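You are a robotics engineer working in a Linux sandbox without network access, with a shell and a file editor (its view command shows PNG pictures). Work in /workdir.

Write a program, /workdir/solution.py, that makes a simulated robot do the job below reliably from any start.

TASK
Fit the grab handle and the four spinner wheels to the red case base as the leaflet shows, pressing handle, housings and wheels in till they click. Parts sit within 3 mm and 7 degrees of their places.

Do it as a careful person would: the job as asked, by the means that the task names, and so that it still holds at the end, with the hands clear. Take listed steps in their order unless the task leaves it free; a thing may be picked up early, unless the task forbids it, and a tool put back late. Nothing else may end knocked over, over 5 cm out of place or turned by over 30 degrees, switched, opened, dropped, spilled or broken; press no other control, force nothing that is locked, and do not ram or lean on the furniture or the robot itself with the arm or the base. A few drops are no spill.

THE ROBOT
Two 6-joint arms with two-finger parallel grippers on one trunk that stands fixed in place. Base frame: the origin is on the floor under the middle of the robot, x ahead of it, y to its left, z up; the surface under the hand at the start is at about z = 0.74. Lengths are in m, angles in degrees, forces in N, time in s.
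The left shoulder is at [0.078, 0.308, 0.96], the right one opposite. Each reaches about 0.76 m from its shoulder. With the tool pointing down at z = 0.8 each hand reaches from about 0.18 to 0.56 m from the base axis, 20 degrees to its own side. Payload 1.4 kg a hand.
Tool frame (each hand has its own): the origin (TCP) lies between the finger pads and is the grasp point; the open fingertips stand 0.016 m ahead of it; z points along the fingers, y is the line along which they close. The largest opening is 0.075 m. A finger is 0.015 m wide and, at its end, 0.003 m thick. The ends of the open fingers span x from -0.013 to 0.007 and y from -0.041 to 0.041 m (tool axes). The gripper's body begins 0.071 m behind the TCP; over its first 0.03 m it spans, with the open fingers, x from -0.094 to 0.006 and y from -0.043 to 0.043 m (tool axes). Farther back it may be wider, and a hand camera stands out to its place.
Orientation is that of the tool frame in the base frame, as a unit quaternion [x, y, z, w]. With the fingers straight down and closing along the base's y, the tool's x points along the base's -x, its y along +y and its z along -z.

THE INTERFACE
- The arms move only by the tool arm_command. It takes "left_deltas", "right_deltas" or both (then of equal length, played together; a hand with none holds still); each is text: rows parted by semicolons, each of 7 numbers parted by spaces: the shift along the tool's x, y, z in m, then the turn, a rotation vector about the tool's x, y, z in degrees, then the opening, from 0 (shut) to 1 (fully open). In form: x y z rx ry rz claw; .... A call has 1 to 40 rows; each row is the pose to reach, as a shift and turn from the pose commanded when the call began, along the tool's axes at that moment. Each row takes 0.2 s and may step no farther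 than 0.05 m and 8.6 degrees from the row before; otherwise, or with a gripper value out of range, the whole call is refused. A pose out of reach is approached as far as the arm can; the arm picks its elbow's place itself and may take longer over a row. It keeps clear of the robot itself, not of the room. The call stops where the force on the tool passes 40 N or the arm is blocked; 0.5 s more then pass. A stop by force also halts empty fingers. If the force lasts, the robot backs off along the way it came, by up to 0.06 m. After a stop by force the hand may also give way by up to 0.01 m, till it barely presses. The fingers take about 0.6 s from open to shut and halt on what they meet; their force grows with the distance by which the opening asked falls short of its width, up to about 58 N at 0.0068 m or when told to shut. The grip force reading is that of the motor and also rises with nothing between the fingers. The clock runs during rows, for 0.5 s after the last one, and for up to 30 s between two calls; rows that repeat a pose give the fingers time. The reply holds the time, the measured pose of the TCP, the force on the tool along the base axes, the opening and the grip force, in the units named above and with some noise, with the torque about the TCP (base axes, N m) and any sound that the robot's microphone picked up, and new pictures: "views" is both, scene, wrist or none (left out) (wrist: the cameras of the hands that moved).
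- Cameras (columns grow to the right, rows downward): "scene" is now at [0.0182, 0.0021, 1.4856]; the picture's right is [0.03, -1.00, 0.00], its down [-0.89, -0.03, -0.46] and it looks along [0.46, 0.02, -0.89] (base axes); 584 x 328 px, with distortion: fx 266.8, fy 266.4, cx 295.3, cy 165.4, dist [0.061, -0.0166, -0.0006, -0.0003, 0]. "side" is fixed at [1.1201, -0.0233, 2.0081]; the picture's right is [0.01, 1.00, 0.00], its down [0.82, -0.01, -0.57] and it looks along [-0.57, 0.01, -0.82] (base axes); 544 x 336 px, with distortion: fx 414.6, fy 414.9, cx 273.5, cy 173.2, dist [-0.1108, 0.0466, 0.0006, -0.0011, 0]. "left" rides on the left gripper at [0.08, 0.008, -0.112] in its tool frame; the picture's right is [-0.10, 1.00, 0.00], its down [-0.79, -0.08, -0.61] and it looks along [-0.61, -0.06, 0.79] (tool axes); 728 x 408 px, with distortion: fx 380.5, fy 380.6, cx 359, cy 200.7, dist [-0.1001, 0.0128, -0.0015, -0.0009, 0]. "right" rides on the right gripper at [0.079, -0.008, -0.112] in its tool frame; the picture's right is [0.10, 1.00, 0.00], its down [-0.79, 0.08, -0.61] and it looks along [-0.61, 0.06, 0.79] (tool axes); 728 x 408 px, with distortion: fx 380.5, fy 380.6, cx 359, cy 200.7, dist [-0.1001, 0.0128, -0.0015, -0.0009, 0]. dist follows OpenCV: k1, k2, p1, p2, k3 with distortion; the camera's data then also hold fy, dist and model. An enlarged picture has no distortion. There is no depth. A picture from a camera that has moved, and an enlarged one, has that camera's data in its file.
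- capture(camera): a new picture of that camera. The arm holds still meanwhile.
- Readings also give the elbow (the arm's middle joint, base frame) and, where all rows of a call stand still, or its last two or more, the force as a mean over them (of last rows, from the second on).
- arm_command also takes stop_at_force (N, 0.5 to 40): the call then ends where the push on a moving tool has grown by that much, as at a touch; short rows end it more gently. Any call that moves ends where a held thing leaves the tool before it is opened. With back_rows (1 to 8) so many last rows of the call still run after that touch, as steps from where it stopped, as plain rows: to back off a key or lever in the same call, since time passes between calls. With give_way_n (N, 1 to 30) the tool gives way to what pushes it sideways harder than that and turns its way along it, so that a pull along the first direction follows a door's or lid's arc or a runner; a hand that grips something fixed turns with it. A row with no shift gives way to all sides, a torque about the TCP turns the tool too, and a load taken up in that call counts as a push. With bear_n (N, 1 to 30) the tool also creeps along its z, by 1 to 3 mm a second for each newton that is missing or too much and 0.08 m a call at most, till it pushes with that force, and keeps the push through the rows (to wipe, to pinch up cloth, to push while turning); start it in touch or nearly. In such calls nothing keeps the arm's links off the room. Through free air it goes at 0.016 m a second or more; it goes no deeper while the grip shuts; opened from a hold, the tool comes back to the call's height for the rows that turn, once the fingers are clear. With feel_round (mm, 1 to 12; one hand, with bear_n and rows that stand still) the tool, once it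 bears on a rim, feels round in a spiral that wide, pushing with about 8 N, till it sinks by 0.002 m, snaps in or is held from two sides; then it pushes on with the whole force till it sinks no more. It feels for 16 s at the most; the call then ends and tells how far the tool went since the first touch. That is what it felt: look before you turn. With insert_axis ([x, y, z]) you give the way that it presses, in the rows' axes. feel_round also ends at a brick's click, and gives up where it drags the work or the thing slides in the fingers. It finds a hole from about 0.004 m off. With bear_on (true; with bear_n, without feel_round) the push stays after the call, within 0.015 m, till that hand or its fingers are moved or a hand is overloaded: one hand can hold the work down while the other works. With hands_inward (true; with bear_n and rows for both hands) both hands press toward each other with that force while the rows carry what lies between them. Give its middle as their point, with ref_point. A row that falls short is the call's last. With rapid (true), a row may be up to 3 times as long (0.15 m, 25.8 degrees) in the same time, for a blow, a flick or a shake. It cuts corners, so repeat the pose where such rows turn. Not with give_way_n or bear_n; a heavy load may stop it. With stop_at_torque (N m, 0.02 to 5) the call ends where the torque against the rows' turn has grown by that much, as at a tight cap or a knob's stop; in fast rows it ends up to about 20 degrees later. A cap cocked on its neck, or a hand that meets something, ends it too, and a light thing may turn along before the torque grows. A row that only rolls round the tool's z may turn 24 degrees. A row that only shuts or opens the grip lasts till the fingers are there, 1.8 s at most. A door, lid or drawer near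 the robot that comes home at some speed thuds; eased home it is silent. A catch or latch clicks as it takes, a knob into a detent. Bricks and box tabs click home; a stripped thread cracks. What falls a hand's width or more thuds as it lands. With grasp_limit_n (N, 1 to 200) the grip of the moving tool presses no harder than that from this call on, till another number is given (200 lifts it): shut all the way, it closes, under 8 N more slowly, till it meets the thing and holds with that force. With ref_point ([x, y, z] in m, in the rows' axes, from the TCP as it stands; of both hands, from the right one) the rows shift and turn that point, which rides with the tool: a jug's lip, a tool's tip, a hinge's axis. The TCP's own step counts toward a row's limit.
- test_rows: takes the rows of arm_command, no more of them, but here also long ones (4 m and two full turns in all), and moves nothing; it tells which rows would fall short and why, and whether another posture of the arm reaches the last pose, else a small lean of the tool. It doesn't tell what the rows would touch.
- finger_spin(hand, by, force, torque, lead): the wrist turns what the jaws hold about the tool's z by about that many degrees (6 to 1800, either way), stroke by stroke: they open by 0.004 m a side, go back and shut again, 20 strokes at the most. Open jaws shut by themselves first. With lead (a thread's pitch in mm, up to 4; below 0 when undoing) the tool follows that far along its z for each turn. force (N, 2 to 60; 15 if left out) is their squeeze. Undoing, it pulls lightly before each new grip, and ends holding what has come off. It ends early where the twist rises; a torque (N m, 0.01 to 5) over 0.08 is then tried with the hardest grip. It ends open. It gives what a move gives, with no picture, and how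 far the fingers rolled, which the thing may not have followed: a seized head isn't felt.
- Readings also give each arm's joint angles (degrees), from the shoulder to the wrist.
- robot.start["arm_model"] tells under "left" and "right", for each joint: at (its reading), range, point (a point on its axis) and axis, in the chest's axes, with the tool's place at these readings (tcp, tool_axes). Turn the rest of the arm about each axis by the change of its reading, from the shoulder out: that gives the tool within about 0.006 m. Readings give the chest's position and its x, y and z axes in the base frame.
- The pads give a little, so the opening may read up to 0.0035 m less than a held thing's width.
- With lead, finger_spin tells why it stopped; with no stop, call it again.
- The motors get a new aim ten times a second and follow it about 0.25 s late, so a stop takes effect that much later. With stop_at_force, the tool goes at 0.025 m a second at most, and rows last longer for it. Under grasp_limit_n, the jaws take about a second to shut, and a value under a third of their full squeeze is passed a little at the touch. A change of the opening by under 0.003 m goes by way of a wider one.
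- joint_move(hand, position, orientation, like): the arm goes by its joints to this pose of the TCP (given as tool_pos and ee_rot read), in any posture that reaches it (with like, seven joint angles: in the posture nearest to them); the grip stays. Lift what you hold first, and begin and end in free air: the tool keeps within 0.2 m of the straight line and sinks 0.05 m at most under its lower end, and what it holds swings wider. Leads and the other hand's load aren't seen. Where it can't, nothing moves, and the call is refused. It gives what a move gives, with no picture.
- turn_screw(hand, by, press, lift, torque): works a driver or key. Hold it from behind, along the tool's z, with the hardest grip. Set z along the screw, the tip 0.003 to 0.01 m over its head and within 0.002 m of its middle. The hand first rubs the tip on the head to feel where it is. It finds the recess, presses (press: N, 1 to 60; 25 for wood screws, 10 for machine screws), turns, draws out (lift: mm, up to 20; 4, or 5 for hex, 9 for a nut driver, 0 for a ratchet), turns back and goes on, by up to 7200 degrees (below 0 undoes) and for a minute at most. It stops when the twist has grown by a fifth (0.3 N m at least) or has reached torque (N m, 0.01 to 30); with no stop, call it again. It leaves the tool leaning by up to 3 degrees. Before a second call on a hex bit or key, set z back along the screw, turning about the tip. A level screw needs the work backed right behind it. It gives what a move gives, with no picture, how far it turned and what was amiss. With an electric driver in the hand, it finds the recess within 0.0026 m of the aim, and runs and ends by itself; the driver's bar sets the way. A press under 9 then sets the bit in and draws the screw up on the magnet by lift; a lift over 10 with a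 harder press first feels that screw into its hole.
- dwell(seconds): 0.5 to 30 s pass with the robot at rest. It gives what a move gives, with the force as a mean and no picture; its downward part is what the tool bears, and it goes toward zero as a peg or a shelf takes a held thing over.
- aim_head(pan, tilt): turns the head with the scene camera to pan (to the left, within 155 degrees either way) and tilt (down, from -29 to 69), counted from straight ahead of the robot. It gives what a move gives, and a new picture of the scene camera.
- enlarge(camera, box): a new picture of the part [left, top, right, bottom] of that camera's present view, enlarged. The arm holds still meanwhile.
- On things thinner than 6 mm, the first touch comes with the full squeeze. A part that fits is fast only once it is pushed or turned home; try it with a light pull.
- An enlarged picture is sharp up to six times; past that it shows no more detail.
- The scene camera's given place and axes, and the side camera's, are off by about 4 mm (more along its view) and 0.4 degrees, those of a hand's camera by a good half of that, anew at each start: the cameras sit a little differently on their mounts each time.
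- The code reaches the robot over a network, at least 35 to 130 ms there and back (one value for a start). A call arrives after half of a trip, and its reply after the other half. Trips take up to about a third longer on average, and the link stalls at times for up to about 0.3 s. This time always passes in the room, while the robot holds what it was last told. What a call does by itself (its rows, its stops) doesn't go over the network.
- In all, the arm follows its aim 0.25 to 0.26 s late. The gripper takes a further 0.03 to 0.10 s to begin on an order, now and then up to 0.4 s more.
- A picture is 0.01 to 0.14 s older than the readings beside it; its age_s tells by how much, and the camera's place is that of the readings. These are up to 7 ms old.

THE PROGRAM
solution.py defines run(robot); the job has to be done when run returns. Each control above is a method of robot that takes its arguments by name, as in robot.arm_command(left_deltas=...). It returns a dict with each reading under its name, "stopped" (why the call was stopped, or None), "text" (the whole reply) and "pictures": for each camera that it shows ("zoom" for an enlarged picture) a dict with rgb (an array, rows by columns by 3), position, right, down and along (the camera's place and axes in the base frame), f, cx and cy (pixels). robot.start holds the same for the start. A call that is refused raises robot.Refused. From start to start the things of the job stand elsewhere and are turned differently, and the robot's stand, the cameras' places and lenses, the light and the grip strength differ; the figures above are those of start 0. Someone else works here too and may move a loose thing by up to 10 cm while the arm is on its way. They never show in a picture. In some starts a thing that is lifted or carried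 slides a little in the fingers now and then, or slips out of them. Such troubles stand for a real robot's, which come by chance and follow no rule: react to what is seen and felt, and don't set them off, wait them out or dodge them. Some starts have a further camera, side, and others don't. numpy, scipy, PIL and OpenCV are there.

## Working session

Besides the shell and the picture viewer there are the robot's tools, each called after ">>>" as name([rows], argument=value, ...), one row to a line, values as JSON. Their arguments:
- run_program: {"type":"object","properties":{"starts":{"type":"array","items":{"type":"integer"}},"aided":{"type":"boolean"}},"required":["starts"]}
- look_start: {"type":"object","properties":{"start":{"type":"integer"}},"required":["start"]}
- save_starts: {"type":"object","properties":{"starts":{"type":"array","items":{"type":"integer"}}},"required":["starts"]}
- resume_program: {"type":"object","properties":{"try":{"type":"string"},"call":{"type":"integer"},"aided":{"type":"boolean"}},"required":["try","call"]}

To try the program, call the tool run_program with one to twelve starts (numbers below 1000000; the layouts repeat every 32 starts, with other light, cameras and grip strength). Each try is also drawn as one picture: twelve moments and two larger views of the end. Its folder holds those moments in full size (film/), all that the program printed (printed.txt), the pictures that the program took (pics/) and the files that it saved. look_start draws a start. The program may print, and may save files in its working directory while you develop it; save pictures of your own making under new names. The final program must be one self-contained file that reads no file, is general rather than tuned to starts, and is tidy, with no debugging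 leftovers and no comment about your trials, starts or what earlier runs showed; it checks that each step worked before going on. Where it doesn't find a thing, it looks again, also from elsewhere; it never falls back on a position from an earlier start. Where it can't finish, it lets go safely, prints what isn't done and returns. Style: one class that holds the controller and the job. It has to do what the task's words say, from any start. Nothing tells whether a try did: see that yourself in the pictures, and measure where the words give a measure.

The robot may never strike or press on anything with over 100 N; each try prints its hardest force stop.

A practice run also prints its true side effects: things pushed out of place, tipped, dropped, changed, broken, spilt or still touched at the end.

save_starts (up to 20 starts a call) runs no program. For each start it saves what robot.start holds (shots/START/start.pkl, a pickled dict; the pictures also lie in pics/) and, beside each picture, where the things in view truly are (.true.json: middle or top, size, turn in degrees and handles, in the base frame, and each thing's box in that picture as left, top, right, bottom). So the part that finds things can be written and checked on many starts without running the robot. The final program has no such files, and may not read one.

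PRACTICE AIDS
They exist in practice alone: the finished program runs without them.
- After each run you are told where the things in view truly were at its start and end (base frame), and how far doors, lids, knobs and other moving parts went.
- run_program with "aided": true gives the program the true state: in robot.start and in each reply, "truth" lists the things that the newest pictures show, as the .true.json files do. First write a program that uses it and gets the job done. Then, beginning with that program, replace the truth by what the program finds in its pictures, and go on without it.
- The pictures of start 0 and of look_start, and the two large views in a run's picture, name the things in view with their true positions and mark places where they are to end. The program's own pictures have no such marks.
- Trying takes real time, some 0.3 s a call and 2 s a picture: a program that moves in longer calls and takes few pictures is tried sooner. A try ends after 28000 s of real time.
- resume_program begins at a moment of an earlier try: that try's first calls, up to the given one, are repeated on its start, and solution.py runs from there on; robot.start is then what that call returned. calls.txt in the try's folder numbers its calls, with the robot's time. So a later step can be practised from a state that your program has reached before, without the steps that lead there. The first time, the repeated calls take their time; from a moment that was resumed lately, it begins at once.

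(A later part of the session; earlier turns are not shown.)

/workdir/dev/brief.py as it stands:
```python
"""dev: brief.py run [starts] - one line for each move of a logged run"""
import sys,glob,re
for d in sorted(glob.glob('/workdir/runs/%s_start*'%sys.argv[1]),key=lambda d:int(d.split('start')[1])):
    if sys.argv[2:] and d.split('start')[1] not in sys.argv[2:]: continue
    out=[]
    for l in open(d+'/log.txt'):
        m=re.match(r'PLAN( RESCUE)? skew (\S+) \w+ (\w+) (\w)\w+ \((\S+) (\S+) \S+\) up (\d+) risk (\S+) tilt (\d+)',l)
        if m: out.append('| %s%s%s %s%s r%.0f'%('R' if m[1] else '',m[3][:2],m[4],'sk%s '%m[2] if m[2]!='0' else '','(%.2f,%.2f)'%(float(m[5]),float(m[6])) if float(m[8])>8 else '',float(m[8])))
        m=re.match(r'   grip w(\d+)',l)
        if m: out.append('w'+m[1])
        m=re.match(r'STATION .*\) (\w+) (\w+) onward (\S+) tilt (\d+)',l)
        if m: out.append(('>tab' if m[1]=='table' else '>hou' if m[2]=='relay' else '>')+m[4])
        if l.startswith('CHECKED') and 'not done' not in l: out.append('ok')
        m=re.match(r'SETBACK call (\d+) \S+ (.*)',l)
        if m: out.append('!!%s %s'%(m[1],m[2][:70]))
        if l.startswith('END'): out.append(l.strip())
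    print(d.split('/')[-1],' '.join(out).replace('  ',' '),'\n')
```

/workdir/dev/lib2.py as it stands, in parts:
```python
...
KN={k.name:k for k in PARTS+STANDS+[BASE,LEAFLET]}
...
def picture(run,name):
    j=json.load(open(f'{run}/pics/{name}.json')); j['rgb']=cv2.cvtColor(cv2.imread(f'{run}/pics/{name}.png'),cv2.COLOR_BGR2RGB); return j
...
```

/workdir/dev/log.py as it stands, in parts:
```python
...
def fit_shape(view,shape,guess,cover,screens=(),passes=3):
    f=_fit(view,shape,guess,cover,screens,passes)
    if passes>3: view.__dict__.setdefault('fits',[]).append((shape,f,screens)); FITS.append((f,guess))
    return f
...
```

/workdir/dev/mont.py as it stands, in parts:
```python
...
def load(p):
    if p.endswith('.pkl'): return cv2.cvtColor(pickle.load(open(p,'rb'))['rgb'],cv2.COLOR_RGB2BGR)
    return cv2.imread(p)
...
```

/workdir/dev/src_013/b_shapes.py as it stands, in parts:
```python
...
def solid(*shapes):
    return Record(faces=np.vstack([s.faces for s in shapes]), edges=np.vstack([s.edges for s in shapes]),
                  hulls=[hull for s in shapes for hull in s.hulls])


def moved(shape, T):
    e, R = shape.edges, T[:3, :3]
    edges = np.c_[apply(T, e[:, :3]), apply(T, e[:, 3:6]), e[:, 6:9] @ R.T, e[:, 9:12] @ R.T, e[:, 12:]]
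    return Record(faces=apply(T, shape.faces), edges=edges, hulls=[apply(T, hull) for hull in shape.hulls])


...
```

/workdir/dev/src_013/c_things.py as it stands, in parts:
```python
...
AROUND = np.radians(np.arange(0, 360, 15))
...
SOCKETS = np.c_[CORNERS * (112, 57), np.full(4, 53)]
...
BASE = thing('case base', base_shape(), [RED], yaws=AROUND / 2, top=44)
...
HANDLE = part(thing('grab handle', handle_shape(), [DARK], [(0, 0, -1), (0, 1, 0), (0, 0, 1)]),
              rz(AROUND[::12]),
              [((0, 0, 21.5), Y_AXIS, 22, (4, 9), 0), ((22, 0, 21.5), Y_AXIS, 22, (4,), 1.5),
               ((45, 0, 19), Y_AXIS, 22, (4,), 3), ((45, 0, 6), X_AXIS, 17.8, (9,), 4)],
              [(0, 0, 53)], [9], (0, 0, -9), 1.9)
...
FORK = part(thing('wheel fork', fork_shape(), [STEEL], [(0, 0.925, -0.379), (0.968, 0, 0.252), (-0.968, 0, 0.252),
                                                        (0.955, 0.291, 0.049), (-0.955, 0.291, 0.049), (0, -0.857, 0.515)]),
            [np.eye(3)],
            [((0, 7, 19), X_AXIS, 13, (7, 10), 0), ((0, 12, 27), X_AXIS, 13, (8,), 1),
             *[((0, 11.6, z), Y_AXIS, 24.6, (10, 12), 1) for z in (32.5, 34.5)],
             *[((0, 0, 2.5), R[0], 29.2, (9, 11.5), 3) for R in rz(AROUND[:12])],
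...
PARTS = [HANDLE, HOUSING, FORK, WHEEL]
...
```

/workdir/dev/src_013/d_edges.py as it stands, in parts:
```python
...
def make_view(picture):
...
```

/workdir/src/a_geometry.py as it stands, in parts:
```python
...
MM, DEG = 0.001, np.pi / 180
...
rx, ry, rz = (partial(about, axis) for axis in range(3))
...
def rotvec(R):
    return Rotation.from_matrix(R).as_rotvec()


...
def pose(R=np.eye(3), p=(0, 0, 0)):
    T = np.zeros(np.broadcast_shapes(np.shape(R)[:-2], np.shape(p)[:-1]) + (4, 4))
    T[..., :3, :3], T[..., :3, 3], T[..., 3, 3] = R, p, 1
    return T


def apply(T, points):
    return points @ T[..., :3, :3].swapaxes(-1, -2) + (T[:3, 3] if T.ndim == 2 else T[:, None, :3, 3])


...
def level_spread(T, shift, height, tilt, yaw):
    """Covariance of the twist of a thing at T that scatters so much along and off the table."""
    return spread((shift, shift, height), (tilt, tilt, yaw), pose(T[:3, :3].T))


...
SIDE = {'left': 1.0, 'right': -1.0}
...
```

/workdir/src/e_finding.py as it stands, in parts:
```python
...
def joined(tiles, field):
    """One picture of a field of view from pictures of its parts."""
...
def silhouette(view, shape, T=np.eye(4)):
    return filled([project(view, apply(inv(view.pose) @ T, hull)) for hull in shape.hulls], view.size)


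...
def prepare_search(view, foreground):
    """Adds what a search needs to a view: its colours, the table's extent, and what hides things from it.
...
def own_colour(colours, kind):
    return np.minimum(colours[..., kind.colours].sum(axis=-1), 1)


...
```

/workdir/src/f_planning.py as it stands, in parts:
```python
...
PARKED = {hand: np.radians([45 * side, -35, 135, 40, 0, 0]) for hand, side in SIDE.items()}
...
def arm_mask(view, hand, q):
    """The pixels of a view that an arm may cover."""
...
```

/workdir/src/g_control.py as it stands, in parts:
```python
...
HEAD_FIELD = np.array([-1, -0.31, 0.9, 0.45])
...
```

```bash
cd /workdir; ls runs/014_start3 | grep -v -E '^(w|s)[0-9]|state'; cat dev/r1.py; cat dev/snaps.py; python3 dev/brief.py 014 1 2 4 5 7
```

```text
calls.txt
film
film.png
log.txt
pics
printed.txt
solution.py
from lib import *
def truth(n):
    seen=[]
    for f in glob.glob(f'/workdir/shots/{n}/pics/000_*.true.json'):
        t=json.load(open(f)); t=t if isinstance(t,list) else t.get('things',t)
        for o in t:
            if not any(o['name']==s['name'] and o['centre']==s['centre'] for s in seen): seen.append(o)
    return seen
import sys,glob,re
for d in sorted(glob.glob('/workdir/runs/%s_start*'%sys.argv[1])):
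    L=open(d+'/log.txt').read().split('\n'); kind=None; out=[]; force=0
    for i,l in enumerate(L):
        if l.startswith('PLAN'): kind=re.search(r'(handle|housing|fork|wheel) (left|right)',l)[1][:2]; force=0
        if l.startswith('   press'): force=l.split()[1]
        if 'HEARD' in l:
            nxt=next((x for x in L[i+1:i+3] if x.startswith('   off')),None)
            z=re.findall(r'-?\d+\.\d*',nxt)[2] if nxt else '?'
            out.append('%s:%s F%s z%s'%(kind,l.split()[1] if 'snap' not in l else '',force,z)+('@'+l.split()[-1] if z=='?' or abs(float(z))>3 else ''))
    print(d.split('/')[-1],', '.join(out))
014_start1 | har r2 w22 >44 ok | hol r3 w54 >14 ok | hol r4 w54 >45 ok | hol r2 w54 >0 ok | hol r3 w54 >15 ok | fol r5 w13 >61 ok | fol r4 w13 >61 ok | fol r5 w13 >hou31 | fol r2 w13 >32 ok | fol (0.65,0.34) r11 w29 >tab30 | fol r1 w13 >45 ok | whr r1 w38 >28 ok | whr r2 w38 >15 ok | whl r1 w38 >29 ok | whr (0.49,-0.10) r9 w12 >59 !!569 the right arm stopped: stopped in row 6 (right hand): the arm was bloc >tab5 | whl r0 w38 >14 ok END clock 747 real 879 cpu 126 

014_start2 | har r0 w22 >15 ok | hol r3 w54 >15 ok | hor r2 w54 >15 ok | hol r2 w54 >0 ok | hol r4 w54 >45 ok | fol r1 w13 >45 ok | fol (0.55,0.35) r10 w13 >75 ok | fol (0.63,0.22) r10 w29 >tab16 | for r3 w13 >45 ok | fol (0.49,0.29) r16 w10 >tab19 | for r7 w24 >59 ok | whr r0 w38 >17 ok | whr r2 w38 >45 ok | whr r1 w38 >1 ok | whr r4 w50 >15 ok END clock 709 real 797 cpu 114 

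014_start4 | Rwhr (0.60,-0.04) r9 !!35 the twin wheel isn't where it was | Rwhr r2 w38 >tab1 | Rfol r6 w29 >tab40 | hal r0 w22 >15 ok | hol r2 w54 >15 ok | hol r5 w54 >0 ok | hol r6 w54 >30 ok | hol r8 w54 >44 ok | fol r4 w13 >31 ok | fol r5 w13 >60 ok | fol r8 w13 >hou31 | for r1 w13 >29 ok | fol (0.60,0.38) r10 w24 >hou15 | fol r0 w13 >1 | fol r0 w13 >15 ok | whr r0 w38 >28 ok | whr r2 w38 >14 ok | whr r4 w38 >43 ok | whr (0.33,-0.33) r9 w38 >57 !!699 can't make out the twin wheel in the hand >tab1 | whl r1 w38 >14 ok END clock 869 real 1020 cpu 156 

014_start5 | har r0 w22 >1 ok | hol r1 w54 >15 ok | hor r1 w54 >15 ok | hol r1 w54 >0 ok | hol r3 w54 >30 ok | fol r3 w29 >47 ok | for r6 w13 >hou45 | for r0 w13 >2 ok | fol r3 w13 >30 ok | fol (0.20,0.19) r10 w29 !!361 can't get at the wheel fork | fol (0.20,0.19) r10 w29 !!380 can't get at the wheel fork | fol (0.20,0.19) r13 w29 >tab27 | fol (0.49,0.35) r9 w24 >hou61 | fol r0 w13 >0 ok | whr r0 w38 >10 ok | whr r1 w38 >32 ok | whr r3 w38 !!588 can't get at the twin wheel | whr r4 w50 >21 ok | whr r4 w50 >20 ok END clock 847 real 928 cpu 135 

014_start7 | Rfol (0.24,0.13) r9 w29 >tab7 | har sk-35 (0.68,-0.27) r17 w22 >45 ok | hol r1 w54 >0 ok | hol r3 w54 >0 ok | hol r4 w54 >30 ok | hol r3 w54 >15 ok | fol r5 !!254 the wheel fork isn't where it was | fol r4 w13 >hou30 | fol r0 w13 >15 | fol r0 w13 >14 ok | fol (0.56,0.12) r10 !!376 the wheel fork isn't where it was | fol (0.56,0.12) r9 w13 >tab11 | fol r1 w13 >45 ok | fol (0.57,0.20) r18 w10 >tab30 | fol (0.37,0.38) r11 w24 >hou78 !!523 the wheel fork didn't go in >hou78 !!538 the base isn't where it was >hou78 !!558 the base isn't where it was >tab27 | fol r8 !!587 the wheel fork isn't where it was | fol (0.31,0.46) r10 !!601 the wheel fork isn't where it was | fol (0.31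,0.46) r13 w24 !!620 can't get at the wheel fork | fol (0.31,0.46) r13 !!634 the wheel fork isn't where it was | fol (0.31,0.46) r14 !!648 the wheel fork isn't where it was | fol (0.31,0.46) r16 w10 >tab31 | fol r7 w24 >61 ok | fol (0.51,0.33) r22 w10 !!727 can't get at the wheel fork | fol (0.51,0.33) r23 w10 >tab27 | fol (0.29,0.24) r20 w10 >tab2 | for (0.29,0.24) r11 w24 >58 ok | whr r4 w50 >15 ok | whr r2 w38 >14 ok | whl r5 w50 >30 ok | whr r1 w38 >43 ok END clock 1297 real 1445 cpu 298 
```

```bash
cd /workdir; python3 - <<'E'
import re,glob
for d in sorted(glob.glob('runs/014_start*')):
    L=open(d+'/log.txt').read().split('\n'); kind=''; seq=[]; out=[]
    for l in L:
        m=re.match(r'PLAN( RESCUE)? skew \S+ \w+ (\w+)',l)
        if m: kind=m[2][:2]
        if l.startswith('STATION'): seq=[]
        m=re.match(r'   off \[\s*(\S+)\s+(\S+)\s+(\S+)',l)
        if m: seq.append(m[3])
        if l.startswith('   press'): seq.append('P'+l.split()[1])
        if 'HEARD' in l: seq.append(l.split()[1])
        if l.startswith(('CHECKED','SETBACK')) and seq and kind in('wh',): out.append(kind+' '+' '.join(seq)+(' !!' if l[0]=='S' else '')); seq=[]
    print(d[-6:],' | '.join(out))
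E
```

```text
start1 wh 32.3 11.6 snap -0.7 | wh 33.6 13.4 snap -0.3 | wh 34.3 12.7 -0.4 P5 snap -1.1 | wh 32.2 31.2 30.2 P5 30. P10 27.7 P16 pop !! | wh 34.2 12.8 snap, -1.3
start2 wh 31.9 11.8 snap -0.6 | wh 31.8 9.5 0.5 P5 snap -2.4 | wh 33.5 13.3 -1. P5 snap -2.7 | wh 33.5 12.6 snap -0.6
start3 wh 32.9 13.7 snap -0.6 | wh 34.5 !! | wh 33.5 12.9 -0.7 P5 snap -2.3 | wh 32.4 snap 30.9 30.8 thud !! | wh 33.9 14.9 -0.4 P5 snap -1.
start4 wh 32.1 12.8 snap -0.3 | wh 33. 12.9 snap -1.1 | wh 32. 11.4 -1. P5 snap -2.2 | wh 33. !! | wh 32.1 12.5 -0.9 P5 snap -1.8
start5 wh 33.1 13.5 -1.2 P5 snap -1.9 | wh 31. 10.6 -0.5 P5 snap -2. | wh 33. 13.4 snap -1.2 | wh 32.5 12. snap -1.
start6 
start7 wh 30.4 11.9 -1.7 P5 snap -2.4 | wh 33.8 12.4 snap -0.2 | wh 32.2 10.5 snap -1.4 | wh 34.4 12.8 -0.9 P5 snap -2.
start8 
```

```bash
cd /workdir; cat dev/lib.py; ls runs/014_start8/pics | head -20; ls runs/014_start8/pics | wc -l; head -30 runs/014_start8/calls.txt | cut -c1-150; grep -h HEARD runs/014*/log.txt | awk '{print $2,$3}' | sort | uniq -c
```

```text
"""dev: loads the source modules into one namespace, plus drawing and shape bundle helpers"""
import glob, pickle, json, time, sys, os
for _f in sorted(glob.glob('/workdir/src/[a-z]_*.py')):
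    exec(compile(open(_f).read(), _f, 'exec'))
np.set_printoptions(precision=2, suppress=True, linewidth=160)
CAM0 = {h: pose(np.array([[-0.098 * s, 0.9952, 0], [-0.787, -0.0775 * s, -0.612], [-0.6093, -0.06 * s, 0.7907]]).T, [0.08, 0.008 * s, -0.112]) for h, s in SIDE.items()}
def load(p): return pickle.load(open(p, 'rb'))
def readT(r, h): return pose(Rotation.from_quat(r[h + '_ee_rot']).as_matrix(), r[h + '_tool_pos'])
def canvas(view, scale=1, gamma=1.0):
    im = cv2.resize(cv2.cvtColor(view.rgb, cv2.COLOR_RGB2BGR), None, fx=scale, fy=scale, interpolation=cv2.INTER_CUBIC)
    return (255 * (im / 255.) ** gamma).astype(np.uint8)
def draw(view, shape, T, screens=(), im=None, scale=1, colour=(0, 255, 255), gamma=1.0):
    if im is None: im = canvas(view, scale, gamma)
    s = edge_samples(view, shape, T, screens, spacing=3.0 / scale, most=6000)
    if len(s.edge):
        for p in np.rint((edge_lines(view, shape, T, s)[0] + 0.5) * scale - 0.5).astype(int): im[p[1], p[0]] = colour
    return im
def grid(ims, cols, w=None):
    h0, w0 = ims[0].shape[:2]; w = w or w0; h = int(h0 * w / w0)
    ims = [cv2.resize(i, (w, h), interpolation=cv2.INTER_AREA) if i.shape[:2] != (h, w) else i for i in ims]
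    while len(ims) % cols: ims.append(ims[0] * 0)
    return np.vstack([np.hstack(ims[i:i + cols]) for i in range(0, len(ims), cols)])
def bundle(build, par, free, views, Ts, screens, iters=8, win=(4,3,2.5,2,1.5,1.2,1.2,1.2), refit=None, sig=1.0, anchor=None, verbose=True):
    """build(par, i) -> shape for view i. anchor = (poses, covariance) pins each view's pose."""
    par = dict(par); p0 = np.array([par[k] for k in free], float); m = len(free)
    for it in range(iters):
        A = np.eye(m) / sig ** 2; b = (p0 - np.array([par[k] for k in free])) / sig ** 2; keep = []; w_ = win[min(it, len(win) - 1)]; tot = []
        for i, v in enumerate(views):
            S = build(par, i); Sd = [build({**par, k: par[k] + 0.02}, i) for k in free]
            if refit is not None and it in (0, 2, 4): Ts[i] = fit_shape(v, S, Ts[i], refit, screens[i], passes=2).pose
            s = edge_samples(v, S, Ts[i], screens[i], spacing=3.0, most=2000)
            uv, nr, J = edge_lines(v, S, Ts[i], s)
            G = np.array([np.sum((edge_lines(v, x, Ts[i], s)[0] - uv) * nr, 1) / 0.02 for x in Sd]).T
            st, pl = edge_evidence(v, uv, nr, s.colours, 10)
            k = np.argmax(st * np.exp(-.5 * (pl / w_) ** 2), 1); r = pl[np.arange(len(k)), k]; w = st[np.arange(len(k)), k] * np.exp(-.5 * (r / w_) ** 2)
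            tot.append(w.mean())
            Pr = np.diag([1e4] * 3 + [1e2] * 3) if anchor is None else np.linalg.inv(anchor[1])
            Hpp = J.T @ (J * w[:, None]) + Pr; Hpg = J.T @ (G * w[:, None]); Hi = np.linalg.inv(Hpp); gp = J.T @ (w * r)
            if anchor is not None: gp = gp + Pr @ twist_to(Ts[i], anchor[0][i])
            A += G.T @ (G * w[:, None]) - Hpg.T @ Hi @ Hpg; b += G.T @ (w * r) - Hpg.T @ Hi @ gp; keep.append((Hi, gp, Hpg))
        d = np.linalg.solve(A, b)
        for k, x in zip(free, d): par[k] += x
        for i, (Hi, gp, Hpg) in enumerate(keep): Ts[i] = nudge(Ts[i], Hi @ (gp - Hpg @ d))
    if verbose:
        print('support', np.round(tot, 2)); print({k: round(float(par[k]), 2) for k in free}); print('sd', np.round(np.sqrt(np.diag(np.linalg.inv(A))), 2))
    return par
000_left.json
000_left.png
000_right.json
000_right.png
000_scene.json
000_scene.png
000_side.json
000_side.png
006_scene.json
006_scene.png
007_zoom.json
007_zoom.png
008_zoom.json
008_zoom.png
009_zoom.json
009_zoom.png
010_zoom.json
010_zoom.png
011_zoom.json
011_zoom.png
1336
1 0.8 s joint_move
2 1.6 s joint_move
3 4.2 s arm_command
4 7.0 s arm_command
5 8.2 s aim_head
6 8.3 s enlarge
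7 8.3 s enlarge
8 8.4 s enlarge
9 8.5 s enlarge
10 8.6 s enlarge
11 8.7 s enlarge
12 20.5 s arm_command
13 20.6 s enlarge
14 23.3 s arm_command
15 23.4 s enlarge
16 27.4 s arm_command
17 27.4 s enlarge
18 32.6 s arm_command
19 33.4 s joint_move
20 37.3 s arm_command
21 37.4 s enlarge
22 40.1 s arm_command
23 40.2 s enlarge
24 44.1 s arm_command
25 44.2 s enlarge
26 49.3 s arm_command
27 50.1 s joint_move
28 50.2 s enlarge
29 50.3 s enlarge
30 50.3 s enlarge
      3 pop call
     63 snap call
      1 snap, snap
      1 thud call
      1 thud, thud
```

```bash
cd /workdir; cat >> dev/lib2.py <<'E'
def head_views(run):
    """(state path, function that makes the view) for each survey"""
    names=[f[:-5].split('/')[-1] for f in sorted(glob.glob(run+'/pics/*_zoom.json'),key=lambda f:int(f.split('/')[-1].split('_')[0])) if json.load(open(f))['position'][2]>1.4]
    out=[]
    for p in sorted(glob.glob(run+'/state*.pk')):
        c=int(p[-7:-3]); six=[n for n in names if int(n.split('_')[0])<=c+1][-6:]
        def make(six=six):
            v=make_view(joined([picture(run,n) for n in six],HEAD_FIELD)); prepare_search(v,np.any([arm_mask(v,h,PARKED[h]) for h in SIDE],axis=0)); return v
        out.append((p,make))
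    return out
E
cat > dev/a1.py <<'E'
from lib2 import *
STK=np.vstack([SOCKETS*MM,[[0,0,.053]]])
def stack_of(T): return norm(STK[:,:2]-T[:2,3],axis=1).argmin()
res={}
for n in map(int,sys.argv[1:]):
    for p,make in head_views('/workdir/runs/014_start%d'%n)[2::2]:
        d=pickle.load(gzip.open(p)); v=make(); B=d['base_origin']
        its=[Record(**{**i,'kind':KN[i['kind']]}) for i in d['things']]; fit=[i for i in its if i.seat is not None]
        Bp=next(i.pose for i in its if i.kind is BASE)
        work=solid(BASE.shape,*[moved(i.kind.shape,i.seat) for i in fit])
        f=fit_shape(v,work,inv(v.pose)@B,level_spread(B,4*MM,3*MM,.5*DEG,1*DEG),v.screens); Bv=v.pose@f.pose
        for k in range(5):
            st=sorted([i for i in fit if stack_of(i.seat)==k],key=lambda i:i.seat[2,3])
            def sup(kind,seat,under):
                T=Bv@seat; sc=[apply(inv(v.pose)@Bv,BASE.shape.faces)]+[apply(inv(v.pose)@Bv@i.seat,i.kind.shape.faces) for i in under]
                g=fit_shape(v,kind.shape,inv(v.pose)@T,level_spread(T,.7*MM,1.5*MM,1*DEG,4*DEG),sc)
                ins=silhouette(v,kind.shape,v.pose@g.pose); return g.support,own_colour(v.colours[ins],kind).mean(),np.degrees(rotvec((v.pose@g.pose)[:3,:3]@T[:3,:3].T)[2])
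            if st: res.setdefault((st[-1].kind.name,1),[]).append((*sup(st[-1].kind,st[-1].seat,[i for i in fit if i is not st[-1]]),n,int(p[-7:-3]),k))
            nxt=([HANDLE] if k==4 else PARTS[1:])[len(st):][:1]
            for kind in nxt:
                seat=kind.seats[k%4]
                res.setdefault((kind.name,0),[]).append((*max(sup(kind,seat@pose(rz(y)),fit) for y in (AROUND if kind is FORK else [0])),n,int(p[-7:-3]),k))
for key in sorted(res):
    a=np.array(res[key]); print(key,len(a),'support',np.percentile(a[:,0],[0,5,50,95,100]),'colour',np.percentile(a[:,1],[0,5,50,95,100]),'yaw',np.percentile(np.abs(a[:,2]),[50,95,100]))
    o=np.argsort(a[:,0]*(1 if key[1] else -1))[:3]; print('    ',a[o].round(2).tolist())
E
time (python3 dev/a1.py 1 2 3 4 > /tmp/o1 & python3 dev/a1.py 5 7 8 6 > /tmp/o2; wait); cat /tmp/o1 /tmp/o2
```

```text
('grab handle', 0) 2 support [0.05 0.05 0.05 0.05 0.05] colour [0. 0. 0. 0. 0.] yaw [0.2  0.21 0.21]
     [[0.05, 0.0, -0.21, 4.0, 47.0, 4.0], [0.05, 0.0, -0.18, 4.0, 95.0, 4.0]]
('grab handle', 1) 33 support [0.04 0.05 0.41 0.45 0.46] colour [0.   0.   0.7  0.73 0.73] yaw [0.19 0.37 2.58]
     [[0.04, 0.0, 2.58, 3.0, 74.0, 4.0], [0.05, 0.0, 0.13, 1.0, 65.0, 4.0], [0.06, 0.0, -0.08, 2.0, 65.0, 4.0]]
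('swivel housing', 0) 30 support [0.08 0.09 0.1  0.11 0.11] colour [0. 0. 0. 0. 0.] yaw [ 0.88  9.37 10.52]
     [[0.11, 0.0, -0.08, 3.0, 74.0, 0.0], [0.11, 0.0, -0.67, 4.0, 173.0, 2.0], [0.11, 0.0, 0.41, 3.0, 74.0, 3.0]]
('swivel housing', 1) 39 support [0.08 0.09 0.54 0.58 0.58] colour [0.   0.   0.82 0.83 0.83] yaw [0.28 1.16 1.61]
     [[0.08, 0.0, 1.0, 4.0, 173.0, 1.0], [0.09, 0.0, 0.83, 1.0, 132.0, 0.0], [0.09, 0.0, -1.48, 2.0, 135.0, 0.0]]
('twin wheel', 0) 55 support [0.01 0.02 0.07 0.13 0.13] colour [0.05 0.07 0.16 0.47 0.63] yaw [2.15 6.72 9.08]
     [[0.13, 0.38, 9.08, 3.0, 574.0, 3.0], [0.13, 0.37, 4.34, 3.0, 370.0, 3.0], [0.13, 0.46, 0.95, 3.0, 438.0, 2.0]]
('twin wheel', 1) 16 support [0.06 0.08 0.4  0.43 0.44] colour [0.12 0.14 0.82 0.85 0.85] yaw [0.27 3.62 6.21]
     [[0.06, 0.15, -1.27, 4.0, 616.0, 3.0], [0.09, 0.12, 2.75, 2.0, 506.0, 1.0], [0.11, 0.16, -0.5, 1.0, 486.0, 3.0]]
('wheel fork', 0) 39 support [0.04 0.04 0.18 0.21 0.22] colour [0.   0.   0.57 0.68 0.71] yaw [ 3.28  7.85 10.06]
     [[0.22, 0.57, 3.68, 4.0, 310.0, 0.0], [0.21, 0.71, 0.52, 2.0, 339.0, 3.0], [0.21, 0.57, 4.32, 4.0, 377.0, 0.0]]
('wheel fork', 1) 55 support [0.09 0.11 0.48 0.54 0.55] colour [0.37 0.41 0.93 0.98 0.98] yaw [1.02 3.48 6.27]
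     [[0.09, 0.37, 2.42, 1.0, 393.0, 0.0], [0.1, 0.41, -6.27, 1.0, 268.0, 2.0], [0.11, 0.38, 0.59, 2.0, 339.0, 0.0]]
('grab handle', 0) 2 support [0.05 0.05 0.08 0.1  0.11] colour [0. 0. 0. 0. 0.] yaw [0.23 0.31 0.32]
     [[0.11, 0.0, 0.15, 6.0, 52.0, 4.0], [0.05, 0.0, 0.32, 7.0, 57.0, 4.0]]
('grab handle', 1) 65 support [0.05 0.4  0.42 0.45 0.46] colour [0.   0.63 0.69 0.72 0.72] yaw [0.04 0.18 0.2 ]
     [[0.05, 0.0, 0.04, 8.0, 74.0, 4.0], [0.05, 0.0, -0.05, 5.0, 78.0, 4.0], [0.39, 0.63, 0.07, 7.0, 137.0, 4.0]]
('swivel housing', 0) 31 support [0.09 0.09 0.1  0.13 0.13] colour [0. 0. 0. 0. 0.] yaw [0.73 2.63 7.45]
     [[0.13, 0.0, -0.21, 5.0, 78.0, 1.0], [0.13, 0.0, 0.27, 5.0, 78.0, 0.0], [0.12, 0.0, 0.73, 6.0, 130.0, 0.0]]
('swivel housing', 1) 92 support [0.07 0.11 0.56 0.59 0.61] colour [0.   0.   0.82 0.84 0.84] yaw [0.27 0.76 3.57]
     [[0.07, 0.0, 0.71, 6.0, 130.0, 1.0], [0.09, 0.0, 1.18, 8.0, 139.0, 3.0], [0.09, 0.0, -0.82, 7.0, 210.0, 0.0]]
('twin wheel', 0) 140 support [0.02 0.03 0.06 0.09 0.13] colour [0.04 0.08 0.13 0.26 0.38] yaw [2.45 7.92 9.6 ]
     [[0.13, 0.19, 2.08, 5.0, 392.0, 1.0], [0.12, 0.19, 1.94, 5.0, 289.0, 1.0], [0.11, 0.19, 2.44, 5.0, 354.0, 1.0]]
('twin wheel', 1) 5 support [0.06 0.07 0.09 0.36 0.42] colour [0.15 0.16 0.19 0.72 0.83] yaw [0.99 6.41 6.91]
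     [[0.06, 0.15, -6.91, 7.0, 901.0, 0.0], [0.08, 0.29, 0.22, 5.0, 540.0, 0.0], [0.09, 0.19, -4.45, 7.0, 901.0, 3.0]]
('wheel fork', 0) 92 support [0.03 0.05 0.19 0.48 0.53] colour [0.   0.01 0.59 0.97 0.97] yaw [ 2.23  9.1  14.67]
     [[0.53, 0.93, -14.13, 6.0, 339.0, 2.0], [0.48, 0.97, -8.97, 8.0, 1184.0, 2.0], [0.48, 0.97, -9.1, 8.0, 644.0, 2.0]]
('wheel fork', 1) 140 support [0.09 0.1  0.49 0.52 0.53] colour [0.35 0.43 0.94 0.96 0.97] yaw [0.49 5.25 7.36]
     [[0.09, 0.35, 4.1, 6.0, 271.0, 1.0], [0.09, 0.43, -4.51, 7.0, 765.0, 2.0], [0.1, 0.36, -1.16, 6.0, 339.0, 0.0]]
real	2m58.742s
user	5m39.117s
sys	0m2.093s
```

```bash
cd /workdir; python3 - <<'E'
s=open('dev/lib2.py').read()
s=s.replace("""    for p in sorted(glob.glob(run+'/state*.pk')):
        c=int(p[-7:-3]); six=[n for n in names if int(n.split('_')[0])<=c+1][-6:]""","""    for k,p in enumerate(sorted(glob.glob(run+'/state*.pk'))):
        six=names[6*k:6*k+6]""")
open('dev/lib2.py','w').write(s)
E
sed -i 's/\[2::2\]/[2:26:3]/' dev/a1.py; time (python3 dev/a1.py 1 2 3 4 > /tmp/o1 & python3 dev/a1.py 5 7 8 6 > /tmp/o2; wait); cat /tmp/o1 /tmp/o2 | grep -A1 ', 1)' | grep -v '^--'
```

```text
('grab handle', 1) 24 support [0.38 0.39 0.41 0.45 0.46] colour [0.68 0.68 0.7  0.73 0.73] yaw [0.22 0.29 0.32]
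     [[0.38, 0.73, 0.23, 3.0, 289.0, 4.0], [0.39, 0.72, 0.28, 3.0, 74.0, 4.0], [0.39, 0.72, 0.16, 3.0, 502.0, 4.0]]
('swivel housing', 1) 25 support [0.5  0.51 0.55 0.57 0.58] colour [0.67 0.68 0.82 0.83 0.83] yaw [0.26 0.66 0.67]
     [[0.5, 0.67, -0.67, 2.0, 365.0, 3.0], [0.51, 0.67, -0.66, 2.0, 279.0, 3.0], [0.52, 0.82, 0.42, 1.0, 165.0, 1.0]]
('twin wheel', 1) 15 support [0.1  0.29 0.41 0.44 0.44] colour [0.36 0.65 0.83 0.85 0.85] yaw [0.15 1.01 1.66]
     [[0.1, 0.36, 1.66, 3.0, 774.0, 3.0], [0.38, 0.84, 0.28, 2.0, 506.0, 1.0], [0.4, 0.83, -0.08, 1.0, 597.0, 1.0]]
('wheel fork', 1) 36 support [0.45 0.46 0.49 0.54 0.55] colour [0.9  0.91 0.94 0.98 0.98] yaw [0.83 2.1  4.69]
     [[0.45, 0.95, -1.91, 3.0, 609.0, 3.0], [0.45, 0.95, -0.21, 3.0, 406.0, 3.0], [0.46, 0.93, -0.51, 2.0, 365.0, 0.0]]
('grab handle', 1) 28 support [0.4  0.41 0.42 0.45 0.45] colour [0.62 0.63 0.68 0.72 0.72] yaw [0.05 0.14 0.18]
     [[0.4, 0.68, -0.03, 6.0, 160.0, 4.0], [0.41, 0.63, 0.1, 7.0, 172.0, 4.0], [0.41, 0.69, -0.06, 6.0, 416.0, 4.0]]
('swivel housing', 1) 46 support [0.39 0.39 0.56 0.61 0.61] colour [0.54 0.54 0.83 0.84 0.84] yaw [0.18 0.65 0.71]
     [[0.39, 0.54, 0.66, 8.0, 734.0, 2.0], [0.39, 0.54, 0.71, 8.0, 554.0, 2.0], [0.39, 0.54, 0.63, 8.0, 644.0, 2.0]]
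('twin wheel', 1) 2 support [0.39 0.39 0.4  0.41 0.41] colour [0.83 0.83 0.83 0.84 0.84] yaw [0.17 0.3  0.32]
     [[0.39, 0.84, 0.01, 5.0, 581.0, 1.0], [0.41, 0.83, 0.32, 5.0, 581.0, 0.0]]
('wheel fork', 1) 48 support [0.42 0.43 0.49 0.52 0.53] colour [0.88 0.9  0.95 0.96 0.97] yaw [0.36 2.39 5.21]
     [[0.42, 0.94, 0.18, 8.0, 644.0, 0.0], [0.42, 0.94, 0.12, 8.0, 734.0, 0.0], [0.42, 0.94, 0.11, 8.0, 554.0, 0.0]]
real	1m44.725s
user	3m24.777s
sys	0m1.176s
```

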